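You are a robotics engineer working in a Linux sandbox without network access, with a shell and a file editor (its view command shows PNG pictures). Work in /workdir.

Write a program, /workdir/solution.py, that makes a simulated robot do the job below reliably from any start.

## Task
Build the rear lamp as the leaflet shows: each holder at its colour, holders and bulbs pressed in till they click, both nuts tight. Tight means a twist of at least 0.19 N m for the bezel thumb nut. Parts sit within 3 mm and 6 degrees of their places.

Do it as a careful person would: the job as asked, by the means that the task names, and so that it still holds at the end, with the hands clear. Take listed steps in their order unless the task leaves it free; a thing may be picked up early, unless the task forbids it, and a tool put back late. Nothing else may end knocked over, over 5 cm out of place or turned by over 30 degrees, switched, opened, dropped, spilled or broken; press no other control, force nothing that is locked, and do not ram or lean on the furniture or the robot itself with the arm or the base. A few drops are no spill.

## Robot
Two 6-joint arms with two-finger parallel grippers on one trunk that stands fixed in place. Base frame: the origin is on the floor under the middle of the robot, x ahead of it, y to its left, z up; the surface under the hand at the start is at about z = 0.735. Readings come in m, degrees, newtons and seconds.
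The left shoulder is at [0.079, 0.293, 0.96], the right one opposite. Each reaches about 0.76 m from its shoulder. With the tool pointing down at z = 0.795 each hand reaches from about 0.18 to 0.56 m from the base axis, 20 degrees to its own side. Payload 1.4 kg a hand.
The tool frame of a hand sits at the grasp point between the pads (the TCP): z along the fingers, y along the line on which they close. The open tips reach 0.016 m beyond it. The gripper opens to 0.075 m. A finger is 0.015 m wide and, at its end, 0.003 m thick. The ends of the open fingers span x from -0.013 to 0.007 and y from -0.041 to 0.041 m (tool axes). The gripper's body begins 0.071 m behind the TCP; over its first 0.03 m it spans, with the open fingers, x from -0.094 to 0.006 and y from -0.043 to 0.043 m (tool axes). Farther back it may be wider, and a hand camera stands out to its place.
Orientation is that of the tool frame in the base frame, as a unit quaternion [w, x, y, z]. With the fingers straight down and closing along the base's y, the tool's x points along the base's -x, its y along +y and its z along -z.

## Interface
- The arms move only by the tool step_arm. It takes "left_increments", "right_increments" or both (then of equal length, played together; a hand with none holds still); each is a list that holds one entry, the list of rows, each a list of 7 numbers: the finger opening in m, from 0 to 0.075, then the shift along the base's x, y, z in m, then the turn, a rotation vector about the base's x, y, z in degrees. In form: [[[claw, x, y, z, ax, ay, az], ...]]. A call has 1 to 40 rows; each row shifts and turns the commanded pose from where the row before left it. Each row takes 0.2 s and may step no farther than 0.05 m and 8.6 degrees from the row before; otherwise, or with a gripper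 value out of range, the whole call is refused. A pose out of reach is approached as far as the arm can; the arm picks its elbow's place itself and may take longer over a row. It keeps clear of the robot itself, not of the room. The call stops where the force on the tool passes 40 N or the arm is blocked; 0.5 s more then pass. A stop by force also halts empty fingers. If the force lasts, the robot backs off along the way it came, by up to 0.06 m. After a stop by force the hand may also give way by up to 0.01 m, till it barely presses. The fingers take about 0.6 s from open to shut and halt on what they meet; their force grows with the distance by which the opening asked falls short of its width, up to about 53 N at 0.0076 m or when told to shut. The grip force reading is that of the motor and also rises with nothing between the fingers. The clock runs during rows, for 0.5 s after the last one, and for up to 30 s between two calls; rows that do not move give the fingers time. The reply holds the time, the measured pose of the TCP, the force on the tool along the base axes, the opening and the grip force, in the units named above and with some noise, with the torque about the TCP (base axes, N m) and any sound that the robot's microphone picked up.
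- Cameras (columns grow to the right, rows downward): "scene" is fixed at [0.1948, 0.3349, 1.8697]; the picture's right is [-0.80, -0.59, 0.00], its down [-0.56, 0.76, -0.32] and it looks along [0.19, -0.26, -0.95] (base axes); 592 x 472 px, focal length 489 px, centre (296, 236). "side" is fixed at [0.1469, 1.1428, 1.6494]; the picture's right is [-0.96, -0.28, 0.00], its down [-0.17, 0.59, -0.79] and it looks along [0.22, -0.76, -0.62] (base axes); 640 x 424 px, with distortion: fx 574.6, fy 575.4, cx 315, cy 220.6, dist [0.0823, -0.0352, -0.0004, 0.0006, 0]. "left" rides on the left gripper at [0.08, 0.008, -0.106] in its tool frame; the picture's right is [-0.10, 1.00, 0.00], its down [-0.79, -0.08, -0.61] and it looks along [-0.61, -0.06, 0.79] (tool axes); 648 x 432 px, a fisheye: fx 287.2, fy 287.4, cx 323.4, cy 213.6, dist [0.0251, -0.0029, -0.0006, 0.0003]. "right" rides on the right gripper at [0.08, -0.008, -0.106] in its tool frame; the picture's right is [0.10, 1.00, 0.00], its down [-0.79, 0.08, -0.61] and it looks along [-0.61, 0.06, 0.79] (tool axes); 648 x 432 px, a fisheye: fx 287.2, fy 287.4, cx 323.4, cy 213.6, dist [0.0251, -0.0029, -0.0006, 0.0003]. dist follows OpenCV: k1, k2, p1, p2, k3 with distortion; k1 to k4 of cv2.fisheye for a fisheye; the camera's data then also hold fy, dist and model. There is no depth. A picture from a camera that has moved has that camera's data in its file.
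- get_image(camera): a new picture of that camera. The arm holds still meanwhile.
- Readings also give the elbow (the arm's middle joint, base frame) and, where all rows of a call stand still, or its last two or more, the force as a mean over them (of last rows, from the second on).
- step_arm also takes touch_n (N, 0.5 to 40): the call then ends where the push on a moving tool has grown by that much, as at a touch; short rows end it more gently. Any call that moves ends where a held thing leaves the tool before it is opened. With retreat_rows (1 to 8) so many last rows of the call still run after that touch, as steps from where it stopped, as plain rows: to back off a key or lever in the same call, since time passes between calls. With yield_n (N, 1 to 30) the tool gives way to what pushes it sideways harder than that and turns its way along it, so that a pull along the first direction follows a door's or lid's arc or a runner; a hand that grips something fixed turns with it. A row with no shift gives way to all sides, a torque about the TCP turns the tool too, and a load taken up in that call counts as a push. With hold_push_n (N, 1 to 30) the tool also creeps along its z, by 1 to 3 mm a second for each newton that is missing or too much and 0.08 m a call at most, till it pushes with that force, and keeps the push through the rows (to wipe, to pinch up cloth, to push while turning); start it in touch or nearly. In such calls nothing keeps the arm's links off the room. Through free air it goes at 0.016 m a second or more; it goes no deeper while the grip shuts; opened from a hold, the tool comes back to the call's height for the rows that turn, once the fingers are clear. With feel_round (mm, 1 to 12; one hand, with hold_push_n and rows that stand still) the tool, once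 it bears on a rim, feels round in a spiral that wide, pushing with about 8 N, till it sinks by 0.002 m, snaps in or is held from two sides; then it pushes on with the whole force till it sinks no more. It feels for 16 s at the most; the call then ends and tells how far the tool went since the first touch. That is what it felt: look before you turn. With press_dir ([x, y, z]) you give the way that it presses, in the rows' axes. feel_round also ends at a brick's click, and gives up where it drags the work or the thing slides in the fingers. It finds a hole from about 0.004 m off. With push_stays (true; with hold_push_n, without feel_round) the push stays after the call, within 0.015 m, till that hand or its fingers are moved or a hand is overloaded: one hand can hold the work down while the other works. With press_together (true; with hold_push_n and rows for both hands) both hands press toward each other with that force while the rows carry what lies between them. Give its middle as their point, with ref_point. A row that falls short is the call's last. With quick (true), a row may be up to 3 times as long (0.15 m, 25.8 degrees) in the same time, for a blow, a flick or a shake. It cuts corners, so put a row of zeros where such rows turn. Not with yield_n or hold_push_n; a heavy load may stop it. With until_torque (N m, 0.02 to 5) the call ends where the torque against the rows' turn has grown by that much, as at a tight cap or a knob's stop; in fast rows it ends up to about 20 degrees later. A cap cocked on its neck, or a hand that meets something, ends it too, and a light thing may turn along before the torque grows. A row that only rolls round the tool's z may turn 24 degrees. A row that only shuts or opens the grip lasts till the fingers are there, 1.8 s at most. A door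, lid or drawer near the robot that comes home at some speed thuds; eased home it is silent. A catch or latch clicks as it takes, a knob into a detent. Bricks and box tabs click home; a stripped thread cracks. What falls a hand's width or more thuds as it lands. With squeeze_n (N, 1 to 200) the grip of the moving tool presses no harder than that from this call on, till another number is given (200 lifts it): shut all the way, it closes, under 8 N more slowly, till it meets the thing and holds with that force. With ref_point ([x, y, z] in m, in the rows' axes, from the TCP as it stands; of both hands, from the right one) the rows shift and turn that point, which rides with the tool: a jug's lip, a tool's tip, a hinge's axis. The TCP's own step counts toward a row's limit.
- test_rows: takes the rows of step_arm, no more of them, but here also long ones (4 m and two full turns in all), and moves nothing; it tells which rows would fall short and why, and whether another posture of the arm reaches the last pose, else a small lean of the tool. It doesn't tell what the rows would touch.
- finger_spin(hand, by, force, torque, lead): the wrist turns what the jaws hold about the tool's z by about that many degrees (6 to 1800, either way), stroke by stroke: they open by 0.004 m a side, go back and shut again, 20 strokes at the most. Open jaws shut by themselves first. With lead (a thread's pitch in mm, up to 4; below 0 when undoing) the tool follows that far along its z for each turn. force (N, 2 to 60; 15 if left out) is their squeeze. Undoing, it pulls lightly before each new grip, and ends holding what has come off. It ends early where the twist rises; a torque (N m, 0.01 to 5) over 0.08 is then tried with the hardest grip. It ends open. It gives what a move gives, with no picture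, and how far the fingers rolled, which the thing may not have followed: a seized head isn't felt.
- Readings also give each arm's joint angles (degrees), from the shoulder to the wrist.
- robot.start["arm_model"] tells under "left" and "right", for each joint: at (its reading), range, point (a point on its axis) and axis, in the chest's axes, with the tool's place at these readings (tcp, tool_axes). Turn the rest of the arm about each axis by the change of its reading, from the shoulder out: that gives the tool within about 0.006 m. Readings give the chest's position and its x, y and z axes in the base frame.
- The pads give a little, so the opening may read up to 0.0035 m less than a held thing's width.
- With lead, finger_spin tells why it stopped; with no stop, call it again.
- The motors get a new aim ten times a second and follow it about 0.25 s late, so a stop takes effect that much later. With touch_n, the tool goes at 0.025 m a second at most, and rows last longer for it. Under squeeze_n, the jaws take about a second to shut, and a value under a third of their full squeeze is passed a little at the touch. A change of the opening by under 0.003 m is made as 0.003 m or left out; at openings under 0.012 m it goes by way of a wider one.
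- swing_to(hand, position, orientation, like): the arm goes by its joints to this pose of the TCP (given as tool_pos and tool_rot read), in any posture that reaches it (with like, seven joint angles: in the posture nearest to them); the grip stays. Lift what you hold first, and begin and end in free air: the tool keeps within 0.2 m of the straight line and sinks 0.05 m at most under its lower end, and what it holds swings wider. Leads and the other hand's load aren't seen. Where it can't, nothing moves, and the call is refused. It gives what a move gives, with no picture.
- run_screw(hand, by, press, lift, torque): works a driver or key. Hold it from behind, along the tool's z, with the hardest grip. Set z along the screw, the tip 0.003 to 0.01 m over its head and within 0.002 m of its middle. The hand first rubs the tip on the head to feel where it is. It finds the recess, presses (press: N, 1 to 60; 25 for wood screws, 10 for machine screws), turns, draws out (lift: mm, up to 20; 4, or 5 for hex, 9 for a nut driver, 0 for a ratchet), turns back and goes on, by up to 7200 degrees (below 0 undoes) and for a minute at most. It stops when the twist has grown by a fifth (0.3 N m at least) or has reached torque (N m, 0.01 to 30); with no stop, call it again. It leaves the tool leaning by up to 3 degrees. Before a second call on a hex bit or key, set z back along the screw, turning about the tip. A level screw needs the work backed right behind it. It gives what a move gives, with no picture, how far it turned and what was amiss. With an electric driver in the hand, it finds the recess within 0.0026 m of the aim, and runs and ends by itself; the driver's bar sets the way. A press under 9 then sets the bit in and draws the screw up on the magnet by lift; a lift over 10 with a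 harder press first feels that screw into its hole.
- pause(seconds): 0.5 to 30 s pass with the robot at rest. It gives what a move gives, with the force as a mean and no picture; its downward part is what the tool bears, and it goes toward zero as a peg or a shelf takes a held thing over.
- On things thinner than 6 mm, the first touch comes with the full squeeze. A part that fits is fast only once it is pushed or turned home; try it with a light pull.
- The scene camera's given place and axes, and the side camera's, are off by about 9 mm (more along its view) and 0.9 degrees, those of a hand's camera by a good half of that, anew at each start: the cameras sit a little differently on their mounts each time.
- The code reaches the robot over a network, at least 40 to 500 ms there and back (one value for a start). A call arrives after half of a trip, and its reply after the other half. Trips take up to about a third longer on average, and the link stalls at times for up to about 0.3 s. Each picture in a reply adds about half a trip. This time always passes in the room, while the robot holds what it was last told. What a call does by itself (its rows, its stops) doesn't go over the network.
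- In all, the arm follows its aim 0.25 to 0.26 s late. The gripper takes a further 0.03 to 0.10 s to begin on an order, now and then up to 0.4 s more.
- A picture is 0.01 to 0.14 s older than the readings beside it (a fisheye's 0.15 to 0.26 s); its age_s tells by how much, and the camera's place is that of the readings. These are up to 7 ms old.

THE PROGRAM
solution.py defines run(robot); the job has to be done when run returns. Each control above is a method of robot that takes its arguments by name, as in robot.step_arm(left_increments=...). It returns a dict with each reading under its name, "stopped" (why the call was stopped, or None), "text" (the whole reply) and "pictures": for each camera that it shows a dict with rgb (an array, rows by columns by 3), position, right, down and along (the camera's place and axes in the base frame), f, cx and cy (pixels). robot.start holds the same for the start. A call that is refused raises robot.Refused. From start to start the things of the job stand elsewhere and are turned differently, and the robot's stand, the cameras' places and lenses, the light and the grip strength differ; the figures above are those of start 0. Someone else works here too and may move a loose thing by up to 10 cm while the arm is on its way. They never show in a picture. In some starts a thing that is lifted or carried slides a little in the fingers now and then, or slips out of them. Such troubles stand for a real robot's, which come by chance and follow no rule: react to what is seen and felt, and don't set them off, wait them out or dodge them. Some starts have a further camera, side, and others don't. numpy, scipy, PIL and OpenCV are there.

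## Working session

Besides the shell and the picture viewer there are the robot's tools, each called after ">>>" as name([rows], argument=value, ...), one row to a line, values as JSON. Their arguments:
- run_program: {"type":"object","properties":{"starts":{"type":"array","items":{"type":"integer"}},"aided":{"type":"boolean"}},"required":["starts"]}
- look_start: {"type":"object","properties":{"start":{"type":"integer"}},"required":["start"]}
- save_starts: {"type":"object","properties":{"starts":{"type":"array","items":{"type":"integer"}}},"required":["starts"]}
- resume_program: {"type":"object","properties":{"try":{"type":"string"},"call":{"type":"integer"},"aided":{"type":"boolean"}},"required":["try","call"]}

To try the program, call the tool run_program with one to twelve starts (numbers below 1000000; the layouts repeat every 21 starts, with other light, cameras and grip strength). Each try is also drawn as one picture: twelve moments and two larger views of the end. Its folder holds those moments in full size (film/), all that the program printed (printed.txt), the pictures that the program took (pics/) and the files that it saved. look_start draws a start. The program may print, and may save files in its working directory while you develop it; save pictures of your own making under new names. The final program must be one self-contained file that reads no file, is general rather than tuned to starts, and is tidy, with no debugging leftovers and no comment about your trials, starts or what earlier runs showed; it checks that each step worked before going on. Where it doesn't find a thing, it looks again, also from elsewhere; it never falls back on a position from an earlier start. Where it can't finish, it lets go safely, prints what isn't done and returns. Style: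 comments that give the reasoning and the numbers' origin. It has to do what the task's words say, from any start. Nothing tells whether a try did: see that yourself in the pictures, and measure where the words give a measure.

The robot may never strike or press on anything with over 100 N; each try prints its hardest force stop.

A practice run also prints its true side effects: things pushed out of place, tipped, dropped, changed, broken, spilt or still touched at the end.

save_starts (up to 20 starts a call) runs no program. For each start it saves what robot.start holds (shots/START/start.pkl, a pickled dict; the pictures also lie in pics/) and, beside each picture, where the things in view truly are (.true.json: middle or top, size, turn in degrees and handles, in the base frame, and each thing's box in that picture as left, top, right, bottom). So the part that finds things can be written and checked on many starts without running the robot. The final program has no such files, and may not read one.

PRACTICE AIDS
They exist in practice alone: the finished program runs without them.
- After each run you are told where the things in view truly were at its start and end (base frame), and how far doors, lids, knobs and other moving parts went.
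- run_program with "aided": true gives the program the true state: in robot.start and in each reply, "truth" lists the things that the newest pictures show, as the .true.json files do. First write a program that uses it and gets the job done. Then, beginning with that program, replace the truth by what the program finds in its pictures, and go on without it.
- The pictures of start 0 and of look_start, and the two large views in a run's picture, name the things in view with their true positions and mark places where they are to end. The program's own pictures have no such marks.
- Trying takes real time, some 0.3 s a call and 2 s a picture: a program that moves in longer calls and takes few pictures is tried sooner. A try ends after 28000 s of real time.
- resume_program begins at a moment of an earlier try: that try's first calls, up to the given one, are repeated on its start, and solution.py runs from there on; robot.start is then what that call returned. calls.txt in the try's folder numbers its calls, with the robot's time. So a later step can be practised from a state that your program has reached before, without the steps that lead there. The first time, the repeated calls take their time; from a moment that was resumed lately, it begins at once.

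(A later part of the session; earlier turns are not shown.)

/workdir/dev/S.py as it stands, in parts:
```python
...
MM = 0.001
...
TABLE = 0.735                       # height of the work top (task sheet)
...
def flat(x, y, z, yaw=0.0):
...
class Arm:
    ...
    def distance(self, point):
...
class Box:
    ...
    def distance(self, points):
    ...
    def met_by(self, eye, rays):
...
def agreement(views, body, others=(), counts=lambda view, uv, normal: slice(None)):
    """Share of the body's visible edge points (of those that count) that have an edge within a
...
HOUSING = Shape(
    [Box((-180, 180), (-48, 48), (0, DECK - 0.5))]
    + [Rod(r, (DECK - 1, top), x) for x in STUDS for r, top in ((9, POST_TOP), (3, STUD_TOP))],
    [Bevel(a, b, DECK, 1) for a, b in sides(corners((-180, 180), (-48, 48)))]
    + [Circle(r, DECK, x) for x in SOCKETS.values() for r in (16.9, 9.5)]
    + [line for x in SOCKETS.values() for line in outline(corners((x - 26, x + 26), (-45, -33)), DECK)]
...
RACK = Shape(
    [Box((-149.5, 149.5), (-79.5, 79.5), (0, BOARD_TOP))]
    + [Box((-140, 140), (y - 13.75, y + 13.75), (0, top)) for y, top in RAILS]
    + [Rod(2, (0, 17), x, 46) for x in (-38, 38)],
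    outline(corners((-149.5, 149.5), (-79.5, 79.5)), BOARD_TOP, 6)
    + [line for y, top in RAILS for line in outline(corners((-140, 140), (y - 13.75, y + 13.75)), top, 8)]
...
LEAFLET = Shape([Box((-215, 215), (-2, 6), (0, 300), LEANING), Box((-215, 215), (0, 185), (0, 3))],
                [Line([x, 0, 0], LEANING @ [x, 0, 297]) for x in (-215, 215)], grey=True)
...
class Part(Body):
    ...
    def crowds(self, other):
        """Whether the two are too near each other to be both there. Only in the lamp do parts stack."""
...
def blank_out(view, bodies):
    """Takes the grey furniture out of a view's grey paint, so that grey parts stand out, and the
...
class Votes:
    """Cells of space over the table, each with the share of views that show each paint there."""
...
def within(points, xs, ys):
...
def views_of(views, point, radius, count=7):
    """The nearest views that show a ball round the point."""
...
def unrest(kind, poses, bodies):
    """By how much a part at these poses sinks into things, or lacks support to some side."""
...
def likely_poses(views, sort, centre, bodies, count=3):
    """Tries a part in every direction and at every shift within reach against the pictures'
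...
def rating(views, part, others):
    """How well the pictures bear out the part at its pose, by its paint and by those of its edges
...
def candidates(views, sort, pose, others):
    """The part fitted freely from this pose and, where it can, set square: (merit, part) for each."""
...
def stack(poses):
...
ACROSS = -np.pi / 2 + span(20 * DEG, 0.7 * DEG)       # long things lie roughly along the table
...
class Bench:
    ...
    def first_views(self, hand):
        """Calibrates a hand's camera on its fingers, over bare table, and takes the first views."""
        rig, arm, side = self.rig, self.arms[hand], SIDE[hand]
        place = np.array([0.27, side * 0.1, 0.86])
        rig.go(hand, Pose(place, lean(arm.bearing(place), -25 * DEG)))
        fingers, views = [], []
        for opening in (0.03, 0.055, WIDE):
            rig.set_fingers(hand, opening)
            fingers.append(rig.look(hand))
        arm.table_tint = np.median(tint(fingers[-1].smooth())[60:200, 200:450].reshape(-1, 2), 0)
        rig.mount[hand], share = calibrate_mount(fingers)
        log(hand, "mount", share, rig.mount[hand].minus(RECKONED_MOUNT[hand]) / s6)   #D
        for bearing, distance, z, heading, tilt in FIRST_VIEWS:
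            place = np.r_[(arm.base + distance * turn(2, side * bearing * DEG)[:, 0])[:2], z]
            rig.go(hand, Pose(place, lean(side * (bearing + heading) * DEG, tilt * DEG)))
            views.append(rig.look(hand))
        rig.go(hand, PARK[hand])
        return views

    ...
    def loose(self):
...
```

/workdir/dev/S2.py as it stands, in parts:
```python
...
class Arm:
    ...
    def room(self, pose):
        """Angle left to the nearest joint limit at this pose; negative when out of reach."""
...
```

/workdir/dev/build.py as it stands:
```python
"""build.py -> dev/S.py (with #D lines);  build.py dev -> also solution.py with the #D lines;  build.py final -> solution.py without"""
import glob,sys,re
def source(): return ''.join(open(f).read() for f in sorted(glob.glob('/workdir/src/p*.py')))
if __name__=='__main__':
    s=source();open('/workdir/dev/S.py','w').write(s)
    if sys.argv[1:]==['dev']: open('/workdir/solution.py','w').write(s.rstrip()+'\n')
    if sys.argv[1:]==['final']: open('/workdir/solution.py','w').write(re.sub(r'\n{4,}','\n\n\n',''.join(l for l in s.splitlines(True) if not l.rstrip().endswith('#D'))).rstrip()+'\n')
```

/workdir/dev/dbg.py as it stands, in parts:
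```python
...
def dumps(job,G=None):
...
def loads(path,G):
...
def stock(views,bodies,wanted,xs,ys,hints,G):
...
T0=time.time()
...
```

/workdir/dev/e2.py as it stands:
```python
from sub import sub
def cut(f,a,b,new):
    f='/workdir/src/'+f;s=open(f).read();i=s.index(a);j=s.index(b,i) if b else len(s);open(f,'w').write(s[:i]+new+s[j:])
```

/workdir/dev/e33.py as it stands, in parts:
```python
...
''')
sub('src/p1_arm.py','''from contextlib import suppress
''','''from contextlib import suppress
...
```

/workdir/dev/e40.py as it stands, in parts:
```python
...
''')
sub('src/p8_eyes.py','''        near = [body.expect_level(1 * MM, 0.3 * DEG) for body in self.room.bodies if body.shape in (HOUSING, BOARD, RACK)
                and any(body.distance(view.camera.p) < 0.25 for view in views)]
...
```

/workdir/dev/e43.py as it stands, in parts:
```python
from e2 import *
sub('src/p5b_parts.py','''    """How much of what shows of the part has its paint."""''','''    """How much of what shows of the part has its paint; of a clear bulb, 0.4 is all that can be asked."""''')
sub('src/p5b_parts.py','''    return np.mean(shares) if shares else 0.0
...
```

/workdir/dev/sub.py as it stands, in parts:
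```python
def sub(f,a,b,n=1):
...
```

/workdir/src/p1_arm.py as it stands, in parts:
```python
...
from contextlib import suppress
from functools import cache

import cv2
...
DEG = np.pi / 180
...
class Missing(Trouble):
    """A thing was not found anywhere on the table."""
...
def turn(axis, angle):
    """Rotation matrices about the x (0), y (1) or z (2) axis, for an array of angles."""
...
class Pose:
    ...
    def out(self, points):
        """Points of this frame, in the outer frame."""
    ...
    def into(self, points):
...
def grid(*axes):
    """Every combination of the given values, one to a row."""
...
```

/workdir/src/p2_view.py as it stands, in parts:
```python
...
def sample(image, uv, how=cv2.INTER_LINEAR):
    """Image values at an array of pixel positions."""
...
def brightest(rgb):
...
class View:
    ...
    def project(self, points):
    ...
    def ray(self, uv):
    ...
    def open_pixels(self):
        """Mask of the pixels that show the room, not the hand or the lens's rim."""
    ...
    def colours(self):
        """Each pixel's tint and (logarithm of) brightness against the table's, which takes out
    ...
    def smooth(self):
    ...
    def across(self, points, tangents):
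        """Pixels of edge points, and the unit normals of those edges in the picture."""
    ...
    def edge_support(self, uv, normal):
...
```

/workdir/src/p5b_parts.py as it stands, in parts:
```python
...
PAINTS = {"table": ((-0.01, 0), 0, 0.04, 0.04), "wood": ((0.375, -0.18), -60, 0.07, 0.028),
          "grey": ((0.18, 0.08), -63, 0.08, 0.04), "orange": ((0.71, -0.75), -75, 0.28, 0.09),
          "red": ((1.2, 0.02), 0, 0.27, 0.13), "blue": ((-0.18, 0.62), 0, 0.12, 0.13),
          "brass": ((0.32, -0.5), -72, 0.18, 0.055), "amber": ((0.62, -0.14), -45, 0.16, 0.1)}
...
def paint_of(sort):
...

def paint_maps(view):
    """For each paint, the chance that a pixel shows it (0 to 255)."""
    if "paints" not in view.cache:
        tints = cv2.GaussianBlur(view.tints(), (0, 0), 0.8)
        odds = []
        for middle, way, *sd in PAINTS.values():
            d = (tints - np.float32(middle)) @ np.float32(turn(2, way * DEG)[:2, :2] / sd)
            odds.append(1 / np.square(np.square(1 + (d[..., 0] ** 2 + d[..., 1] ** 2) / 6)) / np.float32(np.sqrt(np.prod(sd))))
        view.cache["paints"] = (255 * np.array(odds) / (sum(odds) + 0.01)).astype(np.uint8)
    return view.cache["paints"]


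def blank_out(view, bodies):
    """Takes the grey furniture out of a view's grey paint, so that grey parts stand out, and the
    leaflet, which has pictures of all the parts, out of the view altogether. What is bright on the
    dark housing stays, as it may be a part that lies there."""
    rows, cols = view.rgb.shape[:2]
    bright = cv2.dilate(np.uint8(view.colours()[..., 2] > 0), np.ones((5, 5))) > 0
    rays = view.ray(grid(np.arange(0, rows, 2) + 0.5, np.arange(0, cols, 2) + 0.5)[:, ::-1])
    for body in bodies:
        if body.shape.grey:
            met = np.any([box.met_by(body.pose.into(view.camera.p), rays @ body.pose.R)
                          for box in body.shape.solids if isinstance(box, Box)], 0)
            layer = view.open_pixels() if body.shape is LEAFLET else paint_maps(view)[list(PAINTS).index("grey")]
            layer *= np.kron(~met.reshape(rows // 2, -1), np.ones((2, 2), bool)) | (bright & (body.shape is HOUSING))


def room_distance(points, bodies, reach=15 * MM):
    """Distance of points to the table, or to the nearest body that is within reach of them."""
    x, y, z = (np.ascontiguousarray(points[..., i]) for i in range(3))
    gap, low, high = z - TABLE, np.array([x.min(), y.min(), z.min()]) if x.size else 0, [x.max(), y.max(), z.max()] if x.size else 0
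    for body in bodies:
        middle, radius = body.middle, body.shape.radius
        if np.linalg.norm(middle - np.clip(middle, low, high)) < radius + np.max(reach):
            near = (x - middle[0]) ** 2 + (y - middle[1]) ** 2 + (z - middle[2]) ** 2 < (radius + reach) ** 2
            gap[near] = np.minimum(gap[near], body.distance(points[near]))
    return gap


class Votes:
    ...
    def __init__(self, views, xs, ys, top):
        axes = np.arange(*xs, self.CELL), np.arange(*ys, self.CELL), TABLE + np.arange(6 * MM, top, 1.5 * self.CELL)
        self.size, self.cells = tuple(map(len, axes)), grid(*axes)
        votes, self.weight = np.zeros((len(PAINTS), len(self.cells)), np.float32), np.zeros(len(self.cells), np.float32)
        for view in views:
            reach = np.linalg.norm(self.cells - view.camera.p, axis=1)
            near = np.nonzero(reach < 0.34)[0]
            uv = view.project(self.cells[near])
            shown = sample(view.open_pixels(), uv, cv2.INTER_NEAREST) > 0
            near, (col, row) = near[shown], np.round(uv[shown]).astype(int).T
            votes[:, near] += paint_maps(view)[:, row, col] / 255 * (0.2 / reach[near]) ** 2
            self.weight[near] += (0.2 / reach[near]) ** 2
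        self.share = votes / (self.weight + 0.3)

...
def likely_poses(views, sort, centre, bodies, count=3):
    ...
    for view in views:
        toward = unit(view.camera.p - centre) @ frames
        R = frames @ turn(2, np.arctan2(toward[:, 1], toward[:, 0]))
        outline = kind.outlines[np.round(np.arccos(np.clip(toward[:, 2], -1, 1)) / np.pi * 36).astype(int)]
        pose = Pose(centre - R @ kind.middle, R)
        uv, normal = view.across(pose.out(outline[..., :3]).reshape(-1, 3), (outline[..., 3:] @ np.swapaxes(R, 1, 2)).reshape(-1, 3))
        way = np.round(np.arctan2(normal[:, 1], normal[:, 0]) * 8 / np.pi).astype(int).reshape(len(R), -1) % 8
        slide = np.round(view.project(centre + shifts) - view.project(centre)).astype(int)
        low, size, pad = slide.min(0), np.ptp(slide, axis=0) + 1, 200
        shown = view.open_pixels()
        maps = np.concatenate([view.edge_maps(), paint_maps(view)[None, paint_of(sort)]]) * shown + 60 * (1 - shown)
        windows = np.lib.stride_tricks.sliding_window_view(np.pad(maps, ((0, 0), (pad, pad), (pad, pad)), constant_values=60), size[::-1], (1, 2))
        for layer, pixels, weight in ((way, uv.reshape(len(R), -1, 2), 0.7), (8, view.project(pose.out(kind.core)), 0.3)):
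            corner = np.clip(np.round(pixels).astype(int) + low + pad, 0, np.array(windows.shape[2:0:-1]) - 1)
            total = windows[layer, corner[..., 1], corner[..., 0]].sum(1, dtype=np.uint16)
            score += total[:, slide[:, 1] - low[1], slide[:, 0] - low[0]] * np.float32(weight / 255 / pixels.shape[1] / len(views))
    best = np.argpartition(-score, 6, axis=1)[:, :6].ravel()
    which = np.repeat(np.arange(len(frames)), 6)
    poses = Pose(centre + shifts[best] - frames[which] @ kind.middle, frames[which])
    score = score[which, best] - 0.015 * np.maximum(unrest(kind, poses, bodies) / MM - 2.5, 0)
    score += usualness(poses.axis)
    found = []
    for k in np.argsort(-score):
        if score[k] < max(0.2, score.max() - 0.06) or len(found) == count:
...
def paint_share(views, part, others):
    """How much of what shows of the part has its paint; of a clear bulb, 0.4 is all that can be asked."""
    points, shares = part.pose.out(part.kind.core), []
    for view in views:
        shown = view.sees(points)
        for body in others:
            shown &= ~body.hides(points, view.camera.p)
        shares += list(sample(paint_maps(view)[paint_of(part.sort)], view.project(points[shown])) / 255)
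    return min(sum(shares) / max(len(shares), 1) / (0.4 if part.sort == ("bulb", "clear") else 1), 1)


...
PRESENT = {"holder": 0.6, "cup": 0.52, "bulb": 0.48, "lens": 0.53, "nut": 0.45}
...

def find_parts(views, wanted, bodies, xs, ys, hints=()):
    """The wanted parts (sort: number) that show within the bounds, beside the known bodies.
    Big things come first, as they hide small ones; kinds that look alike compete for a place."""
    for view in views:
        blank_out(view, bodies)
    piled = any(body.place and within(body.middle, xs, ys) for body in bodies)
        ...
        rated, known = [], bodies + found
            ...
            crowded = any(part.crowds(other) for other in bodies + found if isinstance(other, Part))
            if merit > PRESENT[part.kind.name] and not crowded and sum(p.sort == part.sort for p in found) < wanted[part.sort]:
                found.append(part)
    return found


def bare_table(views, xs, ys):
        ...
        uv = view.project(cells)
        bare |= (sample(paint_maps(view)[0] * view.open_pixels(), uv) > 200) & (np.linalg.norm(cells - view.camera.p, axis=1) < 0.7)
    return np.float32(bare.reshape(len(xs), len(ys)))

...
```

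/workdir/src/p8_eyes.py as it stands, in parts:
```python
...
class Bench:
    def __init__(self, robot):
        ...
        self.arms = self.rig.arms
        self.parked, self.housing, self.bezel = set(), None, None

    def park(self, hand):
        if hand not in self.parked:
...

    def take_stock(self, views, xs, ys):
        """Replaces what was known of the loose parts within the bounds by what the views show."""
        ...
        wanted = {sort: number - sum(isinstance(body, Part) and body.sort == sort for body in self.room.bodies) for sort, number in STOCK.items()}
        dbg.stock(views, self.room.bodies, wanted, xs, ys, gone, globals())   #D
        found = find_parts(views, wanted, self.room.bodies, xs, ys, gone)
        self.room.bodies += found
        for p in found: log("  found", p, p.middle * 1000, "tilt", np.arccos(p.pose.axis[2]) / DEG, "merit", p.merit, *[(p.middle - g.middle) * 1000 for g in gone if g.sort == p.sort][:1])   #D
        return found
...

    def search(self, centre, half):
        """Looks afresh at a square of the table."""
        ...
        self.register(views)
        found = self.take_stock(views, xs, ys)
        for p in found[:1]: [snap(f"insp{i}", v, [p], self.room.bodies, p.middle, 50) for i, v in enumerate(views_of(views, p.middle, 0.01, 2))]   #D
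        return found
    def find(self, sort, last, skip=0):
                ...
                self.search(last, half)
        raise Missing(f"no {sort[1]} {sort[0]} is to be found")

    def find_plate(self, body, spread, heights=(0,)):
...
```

```bash
cd /workdir/dev && cat > z6.py <<'E'
import S,dbg,sys,glob
from S import *
for f in sorted(glob.glob('/workdir/runs/030_start202/stock/*.pkl'),key=lambda f:int(f.split('/')[-1][:-4])):
    if int(f.split('/')[-1][:-4])<743: continue
    views,wanted,bodies,xs,ys,hints=dbg.loads(f,vars(S))
    c=np.array([0.279,-0.108,0.781])
    if not within(c,xs,ys): continue
    for v in views: blank_out(v,bodies)
    sort=('cup','grey');near=views_of(views,c,0.025);others=[b for b in bodies if b.distance(c)<0.06]
    print(f[-9:],len(views),[(views.index(v),v.arm.hand[0],round(float(agreement([v],bodies[0],bodies)[0]),2)) for v in near])
    for pose in likely_poses(near,sort,c,others)[:1]:
        for m,p in candidates(near,sort,pose,others): print('  ',(p.middle*1000).round(),p.pose.axis,round(m,2),round(unrest(p.kind,p.pose,bodies)/MM,1),round(rating(near,p,others),2))
E
python3 z6.py; grep MOVED ../runs/030_start202/out.txt | tail -4
```

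```text
k/743.pkl 12 [(8, 'r', 0.8), (11, 'r', 0.63), (7, 'r', 0.62), (10, 'r', 0.72), (3, 'r', 0.59), (6, 'r', 0.44), (0, 'r', 0.68)]
   [ 280. -108.  783.] [-0.65 -0.12  0.75] 0.38 2.3 0.38
k/994.pkl 125 [(47, 'r', 0.68), (44, 'r', 0.74), (45, 'r', 0.6), (35, 'r', 0.74), (46, 'r', 0.67), (55, 'l', 0.74), (24, 'r', 0.75)]
   [ 280. -108.  781.] [-0.56 -0.33  0.76] 0.57 0.1 0.51
/1332.pkl 123 [(45, 'r', 0.71), (42, 'r', 0.74), (43, 'r', 0.61), (33, 'r', 0.64), (46, 'r', 0.6), (44, 'r', 0.53), (53, 'l', 0.78)]
   [ 280. -108.  781.] [-0.56 -0.32  0.76] 0.54 0.4 0.51
/1625.pkl 124 [(44, 'r', 0.61), (41, 'r', 0.62), (42, 'r', 0.61), (33, 'r', 0.58), (45, 'r', 0.55), (43, 'r', 0.41), (51, 'l', 0.8)]
   [ 280. -108.  781.] [-0.56 -0.33  0.76] 0.52 0.4 0.49
[566]    MOVED reflector cup [0.295, 0.099, 0.768] tilt 0 yaw -32.00
[615]    MOVED reflector cup [0.294, 0.031, 0.768] tilt 0 yaw -64.00
[664]    MOVED reflector cup [0.294, -0.036, 0.768] tilt 0 yaw 120.00
[706]    MOVED reflector cup [0.277, -0.11, 0.781] tilt 37 yaw -15.00
```

```bash
cd /workdir/dev && cat > e34.py <<'E'
from e2 import *
sub('src/p5b_parts.py','''def find_parts(views, wanted, bodies, xs, ys, hints=()):
    """The wanted parts (sort: number) that show within the bounds, beside the known bodies.
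    Big things come first, as they hide small ones; kinds that look alike compete for a place."""''','''def find_parts(views, wanted, bodies, xs, ys, hints=(), missed=None):
    """The wanted parts (sort: number) that show within the bounds, beside the known bodies.
    Big things come first, as they hide small ones; kinds that look alike compete for a place.
    Less proof is asked of a sort that has been missed everywhere else."""''')
sub('src/p5b_parts.py','''            if merit > PRESENT[part.kind.name] and not crowded and sum(p.sort == part.sort for p in found) < wanted[part.sort]:
''','''            believed = merit > PRESENT[part.kind.name] - 0.12 * (part.sort == missed)
            if believed and not crowded and sum(p.sort == part.sort for p in found) < wanted[part.sort]:
''')
sub('src/p8_eyes.py','''        self.parked, self.housing, self.bezel = set(), None, None
''','''        self.parked, self.housing, self.bezel = set(), None, None
        self.vanished = {}               # by sort: the last part that was not found again where it had been
''')
sub('src/p8_eyes.py','def take_stock(self, views, xs, ys):','def take_stock(self, views, xs, ys, missed=None):')
sub('src/p8_eyes.py','''        dbg.stock(views, self.room.bodies, wanted, xs, ys, gone, globals())   #D
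        found = find_parts(views, wanted, self.room.bodies, xs, ys, gone)
        self.room.bodies += found
''','''        dbg.stock(views, self.room.bodies, wanted, xs, ys, [*gone, *self.vanished.values()], globals())   #D
        found = find_parts(views, wanted, self.room.bodies, xs, ys, [*gone, *self.vanished.values()], missed)
        self.room.bodies += found
        self.vanished.update({part.sort: part for part in gone if not any(new.sort == part.sort and new.crowds(part) for new in found)})
''')
sub('src/p8_eyes.py','def search(self, centre, half):','def search(self, centre, half, missed=None):')
sub('src/p8_eyes.py','found = self.take_stock(views, xs, ys)\n','found = self.take_stock(views, xs, ys, missed)\n')
sub('src/p8_eyes.py','''        raise Missing(f"no {sort[1]} {sort[0]} is to be found")
''','''        for part in self.search(self.vanished[sort].middle, 0.045, sort) if sort in self.vanished else ():
            if part.sort == sort:        # it may lean on something, where little of it shows as it should
                return part
        raise Missing(f"no {sort[1]} {sort[0]} is to be found")
''')
E
python3 e34.py && python3 build.py dev && rm -f ../tmp/resume; cut -c1-60 ../tmp/y1.log | head -0; grep -c . ../tmp/y1.log; grep -o "^[0-9:]* \|[a-z]*:[^|]*FAIL[^|]*" ../tmp/y1.log | tr '\n' ' '
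```

```text
5
0:1  1:1  2:1  3:1  4:1  
```

```bash
cd /workdir/runs && for r in 030_start202 030_start209 030_start211 030_start212; do echo $r $(ls -tr --time-style=+%H:%M -l $r/ck | awk 'NR>1{printf "%s@%s ", $7,$6}' | sed 's/.pkl//g'); done; for r in 010_start1*; do echo $r $(ls -tr --time-style=+%H:%M -l $r | awk 'NR>1{printf "%s ",$6}'); done; ls -l --time-style=+%H:%M 033_start211 | awk '{print $6,$7}' | tr '\n' ' '; ps aux --sort=-%cpu | head -4 | cut -c1-150; df -h /workdir | tail -1
```

```text
030_start202 161@08:43 221@08:45 315@08:47 386@08:48 458@08:50 527@08:51 566@08:52 616@08:53 664@08:54 743@08:56 1040@09:02 1085@09:03 1375@09:09
030_start209 151@08:43 211@08:45 250@08:46 288@08:46 387@08:49 440@08:50 480@08:51 519@08:51 574@08:53 623@08:54 665@08:55 706@08:56 756@08:57 809@08:58 902@09:00 959@09:01 1045@09:03 1052@09:03 1121@09:05 1157@09:05 1211@09:07 1249@09:07 1331@09:13 1512@09:50 1561@09:52 1606@09:53 1657@09:57 1703@09:58 1748@09:59 1793@10:00 1838@10:01 1883@10:02 1928@10:03
030_start211 153@08:43 212@08:45 314@08:47 378@08:48 472@08:50 526@08:51 563@08:52 603@08:53 693@08:55 742@08:56 782@08:57 885@09:00 931@09:01 989@09:02 1026@09:03 1064@09:04 1103@09:05 1157@09:06 1192@09:07 1277@09:11 1459@09:50 1510@09:51 1561@09:53 1596@09:55
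030_start212 149@08:43 210@08:45 280@08:46 319@08:47 385@08:49 435@08:50 473@08:51 512@08:52 550@08:52 615@08:54 662@08:55 702@08:57 807@08:59 904@09:02 945@09:03 982@09:04 1024@09:05 1077@09:06 1134@09:12 1251@09:15 1355@09:52
010_start106 00:00 00:00 14:07 14:07 14:09 14:10
010_start107 00:00 00:00 14:07 14:07 14:09 14:10
010_start108 00:00 00:00 14:07 14:07 14:09 14:10
010_start109 00:00 00:00 14:08 14:08 14:09 14:11
010_start110 00:00 00:00 14:08 14:08 14:09 14:11
010_start111 00:00 00:00 14:08 14:08 14:09 14:11
010_start112 00:00 00:00 14:08 14:08 14:09 14:11
010_start113 00:00 00:00 14:08 14:08 14:09 14:10
010_start114 00:00 00:00 14:08 14:08 14:09 14:10
010_start115 00:00 00:00 14:08 14:08 14:09 14:11
010_start116 00:00 00:00 14:07 14:07 14:08 14:10
  00:00 calls.txt 12:17 ck 12:38 dbg 12:39 film 00:00 film.png 12:38 joints.txt 12:38 out.txt 12:38 pics 12:38 printed.txt 10:52 solution.py 12:17 stock USER       PID %CPU %MEM    VSZ   RSS TTY      STAT START   TIME COMMAND
root         1  0.4  0.3  65832 13764 ?        S<Ll 07:02   1:31 /process_api --firecracker-init --addr 0.0.0.0:2024 --max-ws-buffer-size 32768 --bloc
/dev/vda        252G  6.3G   75G   8% /
```

```bash
cd /workdir/dev && sed -n 1,58p ../src/p2_view.py; sed -n 105,180p ../src/p2_view.py; cat > z7.py <<'E'
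import S,dbg,sys,glob,resource,time
from S import *
rss=lambda:resource.getrusage(0).ru_maxrss//1024
print(rss())
a=dbg.loads(sys.argv[1],vars(S));print(len(a[0]),rss());t=time.process_time()
F=find_parts(*a);print(len(F),rss(),time.process_time()-t)
for p in F: print(p,(p.middle*1000).round(1),round(p.merit,2),end='; ')
E
ls ../runs/030_start211/stock | sort -n | head -1; python3 z7.py /workdir/runs/030_start211/stock/153.pkl; free -m
```

```text
# ----------------------------------------------------------------------------------------------
# Hand-camera pictures
# ----------------------------------------------------------------------------------------------

# Corners of a finger in the tool frame, y counted from its pad, measured from hand-camera
# pictures at several openings: tip inside, tip outside, knee, shoulder, heel of the tip, and a
# point far up the sloping back edge.
FINGER = np.array([[6.02, 0, 15.3], [6.66, 2.63, 15.5], [6.67, 7.49, -11.8], [6.65, 24.77, -53.2],
                   [-6.74, -0.26, 13.7], [-54.55, 2.43, -41.2]]) * MM
FINGER_EDGES = ((0, 1, 2), (1, 2, 8), (2, 3, 12), (0, 4, 3), (4, 5, 16))     # from, to, samples
# The camera's place on the tool as the robot reckons it (from its own readings).
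RECKONED_MOUNT = {"left": Pose([0.07946, 0.00917, -0.10595], expm([-0.4970, -0.5474, 1.6011])),
                  "right": Pose([0.07939, -0.00734, -0.10680], expm([-0.5340, -0.4838, 1.4151]))}


GAMMA = 2.2


def sample(image, uv, how=cv2.INTER_LINEAR):
    """Image values at an array of pixel positions."""
    shape, n = uv.shape[:-1], uv[..., 0].size
    rows = -(-max(n, 1) // 1024)                  # cv2.remap takes only so many rows and columns
    where = np.zeros((rows * 1024, 2), np.float32)
    where[:n] = uv.reshape(-1, 2)
    values = cv2.remap(image, where.reshape(rows, 1024, 2), None, how, borderMode=cv2.BORDER_REPLICATE)
    return values.reshape(rows * 1024, -1)[:n].reshape(shape + image.shape[2:])


def brightest(rgb):
    return np.maximum(np.maximum(rgb[..., 0], rgb[..., 1]), rgb[..., 2])


def tint(rgb):
    """Colour without brightness: the logarithms of red and of blue against green."""
    log = np.log(rgb + 0.02)
    return np.stack([log[..., 0] - log[..., 1], log[..., 2] - log[..., 1]], -1)


class View:
    """One fisheye picture with the poses of its camera and of the tool that carries it."""

    def __init__(self, picture, arm, mount, opening):
        self.arm, self.mount, self.opening = arm, mount, opening
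        self.rgb = picture["rgb"]
        self.focal = np.array([picture["f"], picture.get("fy", picture["f"])])
        self.centre = np.array([picture["cx"], picture["cy"]])
        self.dist = np.array(picture["dist"], float)
        u, _, vt = np.linalg.svd(np.array([picture["right"], picture["down"], picture["along"]], float).T)
        self.q = arm.inverse(Pose(picture["position"], u @ vt) @ RECKONED_MOUNT[arm.hand].inv())
        self.cache = {}
        self.put(self.reckoned())

    def reckoned(self, change=0.0):
        """The tool's pose by the arm's error model."""
        return self.arm.true_pose(self.q, self.arm.error + change)

    def put(self, tool):
        self.tool, self.camera = tool, tool @ self.mount
    def sees(self, points, margin=1.5 * MM):
        return self.in_picture(points) & ~self.behind_hand(points, margin)

    def open_pixels(self):
        """Mask of the pixels that show the room, not the hand or the lens's rim."""
        if "open" not in self.cache:
            rows, cols = self.rgb.shape[:2]
            far = self.camera.p + 0.3 * self.ray(grid(np.arange(0, rows, 2) + 0.5, np.arange(0, cols, 2) + 0.5)[:, ::-1])
            self.cache["open"] = np.kron(self.sees(far).reshape(rows // 2, -1), np.ones((2, 2))).astype(np.uint8)
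        return self.cache["open"]

    def colours(self):
        """Each pixel's tint and (logarithm of) brightness against the table's, which takes out
        the camera's colour cast and exposure."""
        tints, light = self.tints(), np.log(brightest(self.smooth()) + 0.02)
        table = (np.linalg.norm(tints, axis=-1) < 0.06) & (self.open_pixels() > 0)
        return np.dstack([tints, light - np.median(light[table] if table.sum() > 500 else light)])

    def tints(self):
        return tint(self.smooth()) - np.float32(self.arm.table_tint)

    def smooth(self):
        return cv2.GaussianBlur(self.rgb.astype(np.float32) / 255, (0, 0), 0.7)

    @property
    def linear(self):
        """The picture in units of light, where blur does not shift an edge."""
        if "linear" not in self.cache:
            self.cache["linear"] = cv2.GaussianBlur((self.rgb.astype(np.float32) / 255) ** GAMMA, (0, 0), 0.7)
        return self.cache["linear"]

    def across(self, points, tangents):
        """Pixels of edge points, and the unit normals of those edges in the picture."""
        uv = self.project(points)
        t = unit(self.project(points + 1e-4 * unit(tangents)) - uv)
        return uv, np.stack([t[:, 1], -t[:, 0]], -1)

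    def find_edges(self, uv, normal, reach):
        """Offset (pixels, along the normal) and contrast of the best edge near each point."""
        s = span(reach + 1.5, 0.5)
        side = np.stack([-normal[:, 1], normal[:, 0]], -1)[:, None]
        line = uv[:, None] + s[:, None] * normal[:, None]
        colour = sample(self.linear, np.stack([line - 1.2 * side, line, line + 1.2 * side]), cv2.INTER_CUBIC).mean(0)
        slope = np.linalg.norm(colour[:, 4:] - colour[:, :-4], axis=-1) / 2
        contrast = slope / (0.1 + GAMMA * brightest(colour[:, 2:-2]))         # the same in sun and shade
        s = s[2:-2]
        peak = (slope[:, 1:-1] >= slope[:, :-2]) & (slope[:, 1:-1] > slope[:, 2:])
        merit = peak * np.sqrt(contrast[:, 1:-1]) * np.exp(-0.5 * (s[1:-1] / (0.6 * reach)) ** 2)
        k, rows = merit.argmax(1) + 1, np.arange(len(uv))
        a, b, c = slope[rows, k - 1], slope[rows, k], slope[rows, k + 1]
        offset = s[k] + np.clip(0.25 * (a - c) / np.minimum(a - 2 * b + c, -1e-9), -0.5, 0.5)
        return offset, contrast[rows, k] * (merit.max(1) > 0)

    def edge_maps(self):
        """For 8 edge directions, how clearly each pixel lies near such an edge (0 to 1)."""
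        if "edges" not in self.cache:
            image = cv2.GaussianBlur(self.smooth(), (0, 0), 0.8)
            scale = 8 * (0.15 + brightest(image)[..., None])
            gx, gy = cv2.Sobel(image, -1, 1, 0) / scale, cv2.Sobel(image, -1, 0, 1) / scale
            xx, xy, yy = (cv2.GaussianBlur((a * b) @ np.ones(3, np.float32), (0, 0), 0.8) for a, b in ((gx, gx), (gx, gy), (gy, gy)))
            maps = []
            for angle in np.arange(8) * np.pi / 8:
                along = (xx - yy) * np.float32(np.cos(2 * angle)) + 2 * xy * np.float32(np.sin(2 * angle))
                clear = np.maximum(along, 0) ** 2 / ((xx + yy + 1e-9) * (xx + yy + 0.03 ** 2))
                maps.append(cv2.GaussianBlur(clear, (0, 0), 0.7))
            self.cache["edges"] = (np.stack(maps) * 255).astype(np.uint8)
        return self.cache["edges"]

    def edge_support(self, uv, normal):
        maps = self.edge_maps()
        way = np.round(np.arctan2(normal[..., 1], normal[..., 0]) * 8 / np.pi).astype(int) % 8
        col = np.clip(uv[..., 0] + 0.5, 0, maps.shape[2] - 1).astype(int)
        row = np.clip(uv[..., 1] + 0.5, 0, maps.shape[1] - 1).astype(int)
        return maps[way, row, col] / np.float32(255)


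153.pkl
90
67 197
18 1015 81.691105498
grey cup [490.5 540.4 756.9] 0.96; grey cup [455.1 339.7 757. ] 0.92; red lens [578.4 313.  762.5] 0.9; red lens [579.  540.1 762.5] 0.86; amber lens [578.6 464.1 762.5] 0.84; clear lens [578.5 389.1 762.3] 0.81; grey cup [727.7 325.  747.9] 0.8; grey cup [473.7 440.2 755.1] 0.74; white holder [ 477.5 -263.7  759.8] 1.02; blue holder [ 425.5 -548.8  746.6] 0.97; orange holder [ 509.1 -110.7  746.4] 0.9; red holder [ 397.1 -299.2  746.3] 0.89; brass nut [ 624.4 -304.1  745.3] 0.83; brass nut [ 581.7 -339.9  752.2] 0.78; clear bulb [ 529.8 -340.3  766.7] 0.82; clear bulb [ 556.5 -206.6  754.5] 0.82; clear bulb [ 529.3 -415.9  770.1] 0.8; amber bulb [ 530.2 -264.   766.8] 0.76;                total        used        free      shared  buff/cache   available
Mem:            3984         485        3078          13         654        3499
Swap:              0           0           0
```

```bash
cd /workdir/dev && grep -n "linear\|edge_maps\|paint_maps\|\.smooth()" ../src/*.py | cut -c1-120; cat > e35.py <<'E'
from e2 import *
sub('src/p2_view.py','''GAMMA = 2.2
''','''GAMMA = 2.2
LIGHT = np.float32((np.arange(256) / 255) ** GAMMA)       # pixel values in units of light, in which blur does not shift an edge
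''')
sub('src/p2_view.py','''

GAMMA = 2.2''','''
GAMMA = 2.2''')
sub('src/p2_view.py','''class View:
''','''def smooth(rgb):
    return cv2.GaussianBlur(rgb.astype(np.float32) / 255, (0, 0), 0.7)


def edge_maps(rgb):
    """For 8 edge directions, how clearly each pixel lies near such an edge (0 to 255)."""
    image = cv2.GaussianBlur(smooth(rgb), (0, 0), 0.8)
    scale = 8 * (0.15 + brightest(image)[..., None])
    gx, gy = cv2.Sobel(image, -1, 1, 0) / scale, cv2.Sobel(image, -1, 0, 1) / scale
    xx, xy, yy = (cv2.GaussianBlur((a * b) @ np.ones(3, np.float32), (0, 0), 0.8) for a, b in ((gx, gx), (gx, gy), (gy, gy)))
    maps = []
    for angle in np.arange(8) * np.pi / 8:
        along = (xx - yy) * np.float32(np.cos(2 * angle)) + 2 * xy * np.float32(np.sin(2 * angle))
        clear = np.maximum(along, 0) ** 2 / ((xx + yy + 1e-9) * (xx + yy + 0.03 ** 2))
        maps.append(np.uint8(255 * cv2.GaussianBlur(clear, (0, 0), 0.7)))
    return np.stack(maps)


class View:
''')
cut('p2_view.py','    def smooth(self):','    def across(','')
cut('p2_view.py','    def edge_maps(self):','    def edge_support(','''    @lru_cache(8)                   # they take far more memory than the picture
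    def edge_maps(self):
        return edge_maps(self.rgb)

''')
sub('src/p2_view.py','''        colour = sample(self.linear, np.stack([line - 1.2 * side, line, line + 1.2 * side]), cv2.INTER_CUBIC).mean(0)
''','''        (left, top), (right, bottom) = np.maximum([uv.min(0) - reach - 8, uv.max(0) + reach + 9], 0).astype(int)
        light = cv2.GaussianBlur(cv2.LUT(self.rgb[top:bottom, left:right], LIGHT), (0, 0), 0.7)
        colour = sample(light, np.stack([line - 1.2 * side, line, line + 1.2 * side]) - [left, top], cv2.INTER_CUBIC).mean(0)
''')
import re
for f in ('p2_view','p8_eyes','p5_find','p5b_parts'):
    p=f'/workdir/src/{f}.py';s=open(p).read();s=s.replace('self.smooth()','smooth(self.rgb)').replace('fingers[-1].smooth()','smooth(fingers[-1].rgb)');open(p,'w').write(s)
sub('src/p1_arm.py','import cache\n','import cache, lru_cache\n')
cut('p5b_parts.py','def paint_maps(','def room_distance(','''def paint_maps(view):
    """For each paint, the chance that a block of 2 by 2 pixels shows it (0 to 255)."""
    if "paints" not in view.cache:
        tints = cv2.resize(cv2.GaussianBlur(view.tints(), (0, 0), 0.5), None, fx=0.5, fy=0.5, interpolation=cv2.INTER_AREA)
        odds = []
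        for middle, way, *sd in PAINTS.values():
            d = (tints - np.float32(middle)) @ np.float32(turn(2, way * DEG)[:2, :2] / sd)
            odds.append(1 / np.square(np.square(1 + (d[..., 0] ** 2 + d[..., 1] ** 2) / 6)) / np.float32(np.sqrt(np.prod(sd))))
        view.cache["paints"] = (255 * np.array(odds) / (sum(odds) + 0.01)).astype(np.uint8)
    return view.cache["paints"]


def painted(view, paint, uv):
    """The chance that these pixels show this paint."""
    return sample(paint_maps(view)[paint], uv / 2 - 0.25) / np.float32(255)


def blank_out(view, bodies):
    """Takes the grey furniture out of a view's grey paint, so that grey parts stand out, and the
    leaflet, which has pictures of all the parts, out of the view altogether. What is bright on the
    dark housing stays, as it may be a part that lies there."""
    rows, cols = view.rgb.shape[:2]
    bright = cv2.dilate(np.uint8(view.colours()[..., 2] > 0), np.ones((5, 5)))[::2, ::2] > 0
    rays = view.ray(grid(np.arange(0, rows, 2) + 0.5, np.arange(0, cols, 2) + 0.5)[:, ::-1])
    for body in bodies:
        if body.shape.grey:
            met = np.any([box.met_by(body.pose.into(view.camera.p), rays @ body.pose.R)
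                          for box in body.shape.solids if isinstance(box, Box)], 0).reshape(bright.shape)
            if body.shape is LEAFLET:
                view.open_pixels()[np.kron(met, np.ones((2, 2), bool))] = 0
            else:
                paint_maps(view)[list(PAINTS).index("grey"), met & ~(bright & (body.shape is HOUSING))] = 0


''')
sub('src/p5b_parts.py','''np.round(uv[shown]).astype(int).T
''','''np.round(uv[shown]).astype(int).T // 2
''')
cut('p5b_parts.py','''        low, size, pad = slide.min(0)''','''            score += total[''','''        uv, core, low, size = uv.reshape(len(R), -1, 2), view.project(pose.out(kind.core)), slide.min(0), np.ptp(slide, axis=0) + 1
        (left, top), (right, bottom) = np.int_([uv.min((0, 1)) + low - 5, uv.max((0, 1)) + low + size + 5])
        box = np.dstack(np.meshgrid(range(left, right), range(top, bottom)))
        maps = np.r_[edge_maps(sample(view.rgb, box)), np.uint8([255 * painted(view, paint_of(sort), box)])]
        maps[:, sample(view.open_pixels(), box) == 0] = 60          # what is hidden counts as a middling match
        windows = np.lib.stride_tricks.sliding_window_view(maps, size[::-1], (1, 2))
        for layer, pixels, weight in ((way, uv, 0.7), (8, core, 0.3)):
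            corner = np.round(pixels).astype(int) + low - [left, top]
            total = windows[layer, corner[..., 1], corner[..., 0]].sum(1, dtype=np.uint16)
''')
sub('src/p5b_parts.py','list(sample(paint_maps(view)[paint_of(part.sort)], view.project(points[shown])) / 255)','list(painted(view, paint_of(part.sort), view.project(points[shown])))')
sub('src/p5b_parts.py','(sample(paint_maps(view)[0] * view.open_pixels(), uv) > 200)','(painted(view, 0, uv) * sample(view.open_pixels(), uv) > 0.8)')
E
python3 e35.py && python3 build.py dev && python3 z7.py /workdir/runs/030_start211/stock/153.pkl;  grep -o "^[0-9:]* \|[a-z]*:[^|]*FAIL[^|]*" ../tmp/y1.log | tr '\n' ' '
```

```text
../src/p2_view.py:119:        tints, light = self.tints(), np.log(brightest(self.smooth()) + 0.02)
../src/p2_view.py:124:        return tint(self.smooth()) - np.float32(self.arm.table_tint)
../src/p2_view.py:130:    def linear(self):
../src/p2_view.py:132:        if "linear" not in self.cache:
../src/p2_view.py:133:            self.cache["linear"] = cv2.GaussianBlur((self.rgb.astype(np.float32) / 255) ** GAMMA, 
../src/p2_view.py:134:        return self.cache["linear"]
../src/p2_view.py:147:        colour = sample(self.linear, np.stack([line - 1.2 * side, line, line + 1.2 * side]), cv2.I
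../src/p2_view.py:158:    def edge_maps(self):
../src/p2_view.py:161:            image = cv2.GaussianBlur(self.smooth(), (0, 0), 0.8)
../src/p2_view.py:174:        maps = self.edge_maps()
../src/p5b_parts.py:13:def paint_maps(view):
../src/p5b_parts.py:36:            layer = view.open_pixels() if body.shape is LEAFLET else paint_maps(view)[list(PAINTS
../src/p5b_parts.py:66:            votes[:, near] += paint_maps(view)[:, row, col] / 255 * (0.2 / reach[near]) ** 2
../src/p5b_parts.py:126:        maps = np.concatenate([view.edge_maps(), paint_maps(view)[None, paint_of(sort)]]) * show
../src/p5b_parts.py:153:        shares += list(sample(paint_maps(view)[paint_of(part.sort)], view.project(points[shown])
../src/p5b_parts.py:289:        bare |= (sample(paint_maps(view)[0] * view.open_pixels(), uv) > 200) & (np.linalg.norm(c
../src/p8_eyes.py:47:        arm.table_tint = np.median(tint(fingers[-1].smooth())[60:200, 200:450].reshape(-1, 2), 0)
90
67 197
18 574 83.709595148
grey cup [490.9 540.3 757. ] 0.95; grey cup [455.1 339.7 757. ] 0.93; red lens [578.4 313.  762.5] 0.9; red lens [579.  540.1 762.5] 0.86; amber lens [578.6 464.1 762.5] 0.83; clear lens [578.5 389.1 762.3] 0.81; grey cup [473.2 440.5 757. ] 0.8; grey cup [727.7 325.  747.9] 0.79; white holder [ 477.5 -263.7  759.8] 1.01; blue holder [ 425.7 -548.7  746.5] 0.97; orange holder [ 509.1 -110.7  746.4] 0.89; red holder [ 397.1 -299.2  746.3] 0.89; brass nut [ 624.4 -304.1  745.3] 0.83; brass nut [ 581.7 -339.9  752.2] 0.77; clear bulb [ 529.8 -340.3  766.7] 0.82; clear bulb [ 556.5 -206.6  754.5] 0.82; clear bulb [ 529.3 -415.9  770.1] 0.8; amber bulb [ 530.1 -264.1  766.9] 0.75; 0:1  1:1  2:1  3:1  4:1  5:1  6:1  7:1  8:1  9:1  10:1  11:1  12:1  13:1  bulb:FAIL(no grip)  14:1  
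```

```bash
cd /workdir/dev && cat > z8.py <<'E'
import S,dbg,sys,glob,resource,time,tracemalloc,functools
from S import *
a=dbg.loads(sys.argv[1],vars(S));tracemalloc.start();P={};T={};depth=[0]
def wrap(name,f):
    def g(*x,**k):
        if depth[0]: return f(*x,**k)
        depth[0]=1;tracemalloc.reset_peak();c=tracemalloc.get_traced_memory()[0];t=time.process_time()
        r=f(*x,**k);P[name]=max(P.get(name,0),(tracemalloc.get_traced_memory()[1]-c)>>20);T[name]=T.get(name,0)+time.process_time()-t;depth[0]=0;return r
    return g
for n in 'blank_out likely_poses candidates standing_bulbs'.split(): setattr(S,n,wrap(n,getattr(S,n)))
Votes.__init__=wrap('votes',Votes.__init__);Votes.peaks=wrap('peaks',Votes.peaks)
S.find_parts(*a);print(tracemalloc.get_traced_memory()[0]>>20)
wrap('flat',search_flat)(a[0][:20], RACK, TABLE, (0.4, 0.62), (-0.55, -0.2), np.r_[ACROSS, ACROSS + np.pi])
wrap('leaf',find_leaflet)(a[0][:20],a[2][1])
job=dbg.loads('/workdir/runs/030_start211/ck/212.pkl',vars(S))
p=[p for p in job.loose() if p.sort[0]=='holder'][0]
wrap('plan',plan_grip)(job.room,list(job.arms.values()),p,job.housing.pose@flat(0.102,0,0.01),7)
wrap('bez',bezel_spots)(job.room,list(job.arms.values()),job.bezel)
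wrap('view',viewpoints)(job.room,job.arms['right'],p.middle,4)
print(P,{k:round(v,1) for k,v in T.items()})
E
python3 z8.py /workdir/runs/030_start211/stock/153.pkl
```

```text
72
{'blank_out': 12, 'votes': 63, 'peaks': 6, 'likely_poses': 276, 'candidates': 4, 'standing_bulbs': 45, 'flat': 43, 'leaf': 3, 'plan': 43, 'bez': 29, 'view': 12} {'blank_out': 15.1, 'votes': 4.1, 'peaks': 0.6, 'likely_poses': 32.3, 'candidates': 80.7, 'standing_bulbs': 2.9, 'flat': 1.5, 'leaf': 0.1, 'plan': 0.7, 'bez': 0.3, 'view': 0.0}
```

```bash
cd /workdir/dev && cat > e36.py <<'E'
from e2 import *
cut('p5b_parts.py','''        for layer, pixels, weight in ((way, uv''','''            score += total[''','''        for layers, pixels, weight in ((way.T, uv, 0.7), ([8] * len(kind.core), core, 0.3)):
            total = np.zeros((len(R), *size[::-1]), np.uint16)
            for layer, col, row in zip(layers, *(np.round(pixels).astype(int) + low - [left, top]).T):
                total += windows[layer, row, col]
''')
E
python3 e36.py && python3 build.py dev && python3 z7.py /workdir/runs/030_start211/stock/153.pkl | head -3; cat >> dbg.py <<'E'
import resource
def clock(): return f"real={time.time()-T0:.0f} cpu={time.process_time():.0f} rss={resource.getrusage(0).ru_maxrss>>10}"
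def stock(views,bodies,wanted,xs,ys,hints,G):
    """pictures go to disk one by one, as PNG"""
    if '/runs/' not in os.getcwd(): return
    os.makedirs('stock',exist_ok=True);C=[(v.cache,v.rgb) for v in views]
    for i,v in enumerate(views):
        f=os.path.abspath(f'stock/{N[0]}_{i}.png');cv2.imwrite(f,v.rgb[...,::-1]);v.cache={};v.rgb=f
    open(f'stock/{N[0]}.pkl','wb').write(dumps((views,wanted,bodies,xs,ys,hints),G))
    for v,c in zip(views,C): v.cache,v.rgb=c
_loads=loads
def loads(path,G):
    r=_loads(path,G)
    if isinstance(r,tuple):
        for v in r[0]:
            if isinstance(v.rgb,str): v.rgb=np.ascontiguousarray(cv2.imread(v.rgb)[...,::-1])
    return r
E
grep -o "^[0-9:]* \|[a-z]*:[^|]*FAIL[^|]*" ../tmp/y1.log | tr '\n' ' '; ls ../tmp/resume ../tmp/short ../tmp/exp.py; pgrep -f y1.py
```

```text
90
67 197
18 355 78.89932654100001
0:1  1:1  2:1  3:1  4:1  5:1  6:1  7:1  8:1  9:1  10:1  11:1  12:1  13:1  bulb:FAIL(no grip)  14:1  15:1  16:1  17:1  18:1  19:1  20:1  ls: cannot access '../tmp/resume': No such file or directory
ls: cannot access '../tmp/short': No such file or directory
ls: cannot access '../tmp/exp.py': No such file or directory
```

```bash
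cd /workdir && ls && ls tmp | head -50 && wc -l src/* && free -m && ls runs | tail -12
```

```text
dev
pics
runs
shots
solution.py
src
start0
tmp
1460.pkl
a.png
a.txt
b.png
b.txt
ba1_005_start0.pkl
ba1_005_start13.pkl
ba1_006_start13.pkl
cal2_005_start0.pkl
cal2_005_start13.pkl
cal_005_start0.pkl
cal_005_start13.pkl
data
layout
m.png
m0.png
m1.png
m2.png
m3.png
o1
o2
parts0.pkl
prof
runs
src_bak_028
x4.out
x4a.out
x4b.out
y1.log
y1a.out
y1b.out
y2_a.png
y2_b.png
y3a.out
y3b.out
   244 src/p1_arm.py
   228 src/p2_view.py
   269 src/p3_shape.py
   151 src/p4_parts.py
   115 src/p5_find.py
   326 src/p5b_parts.py
   143 src/p6_rig.py
   358 src/p7_plan.py
   199 src/p8_eyes.py
   590 src/p9_job.py
  2623 total
               total        used        free      shared  buff/cache   available
Mem:            3984         322        3345          13         550        3662
Swap:              0           0           0
026_start0
027_start1
028_start1
029_start1
029_start2
030_start202
030_start209
030_start211
030_start212
031_start202
032_start202
033_start211
```

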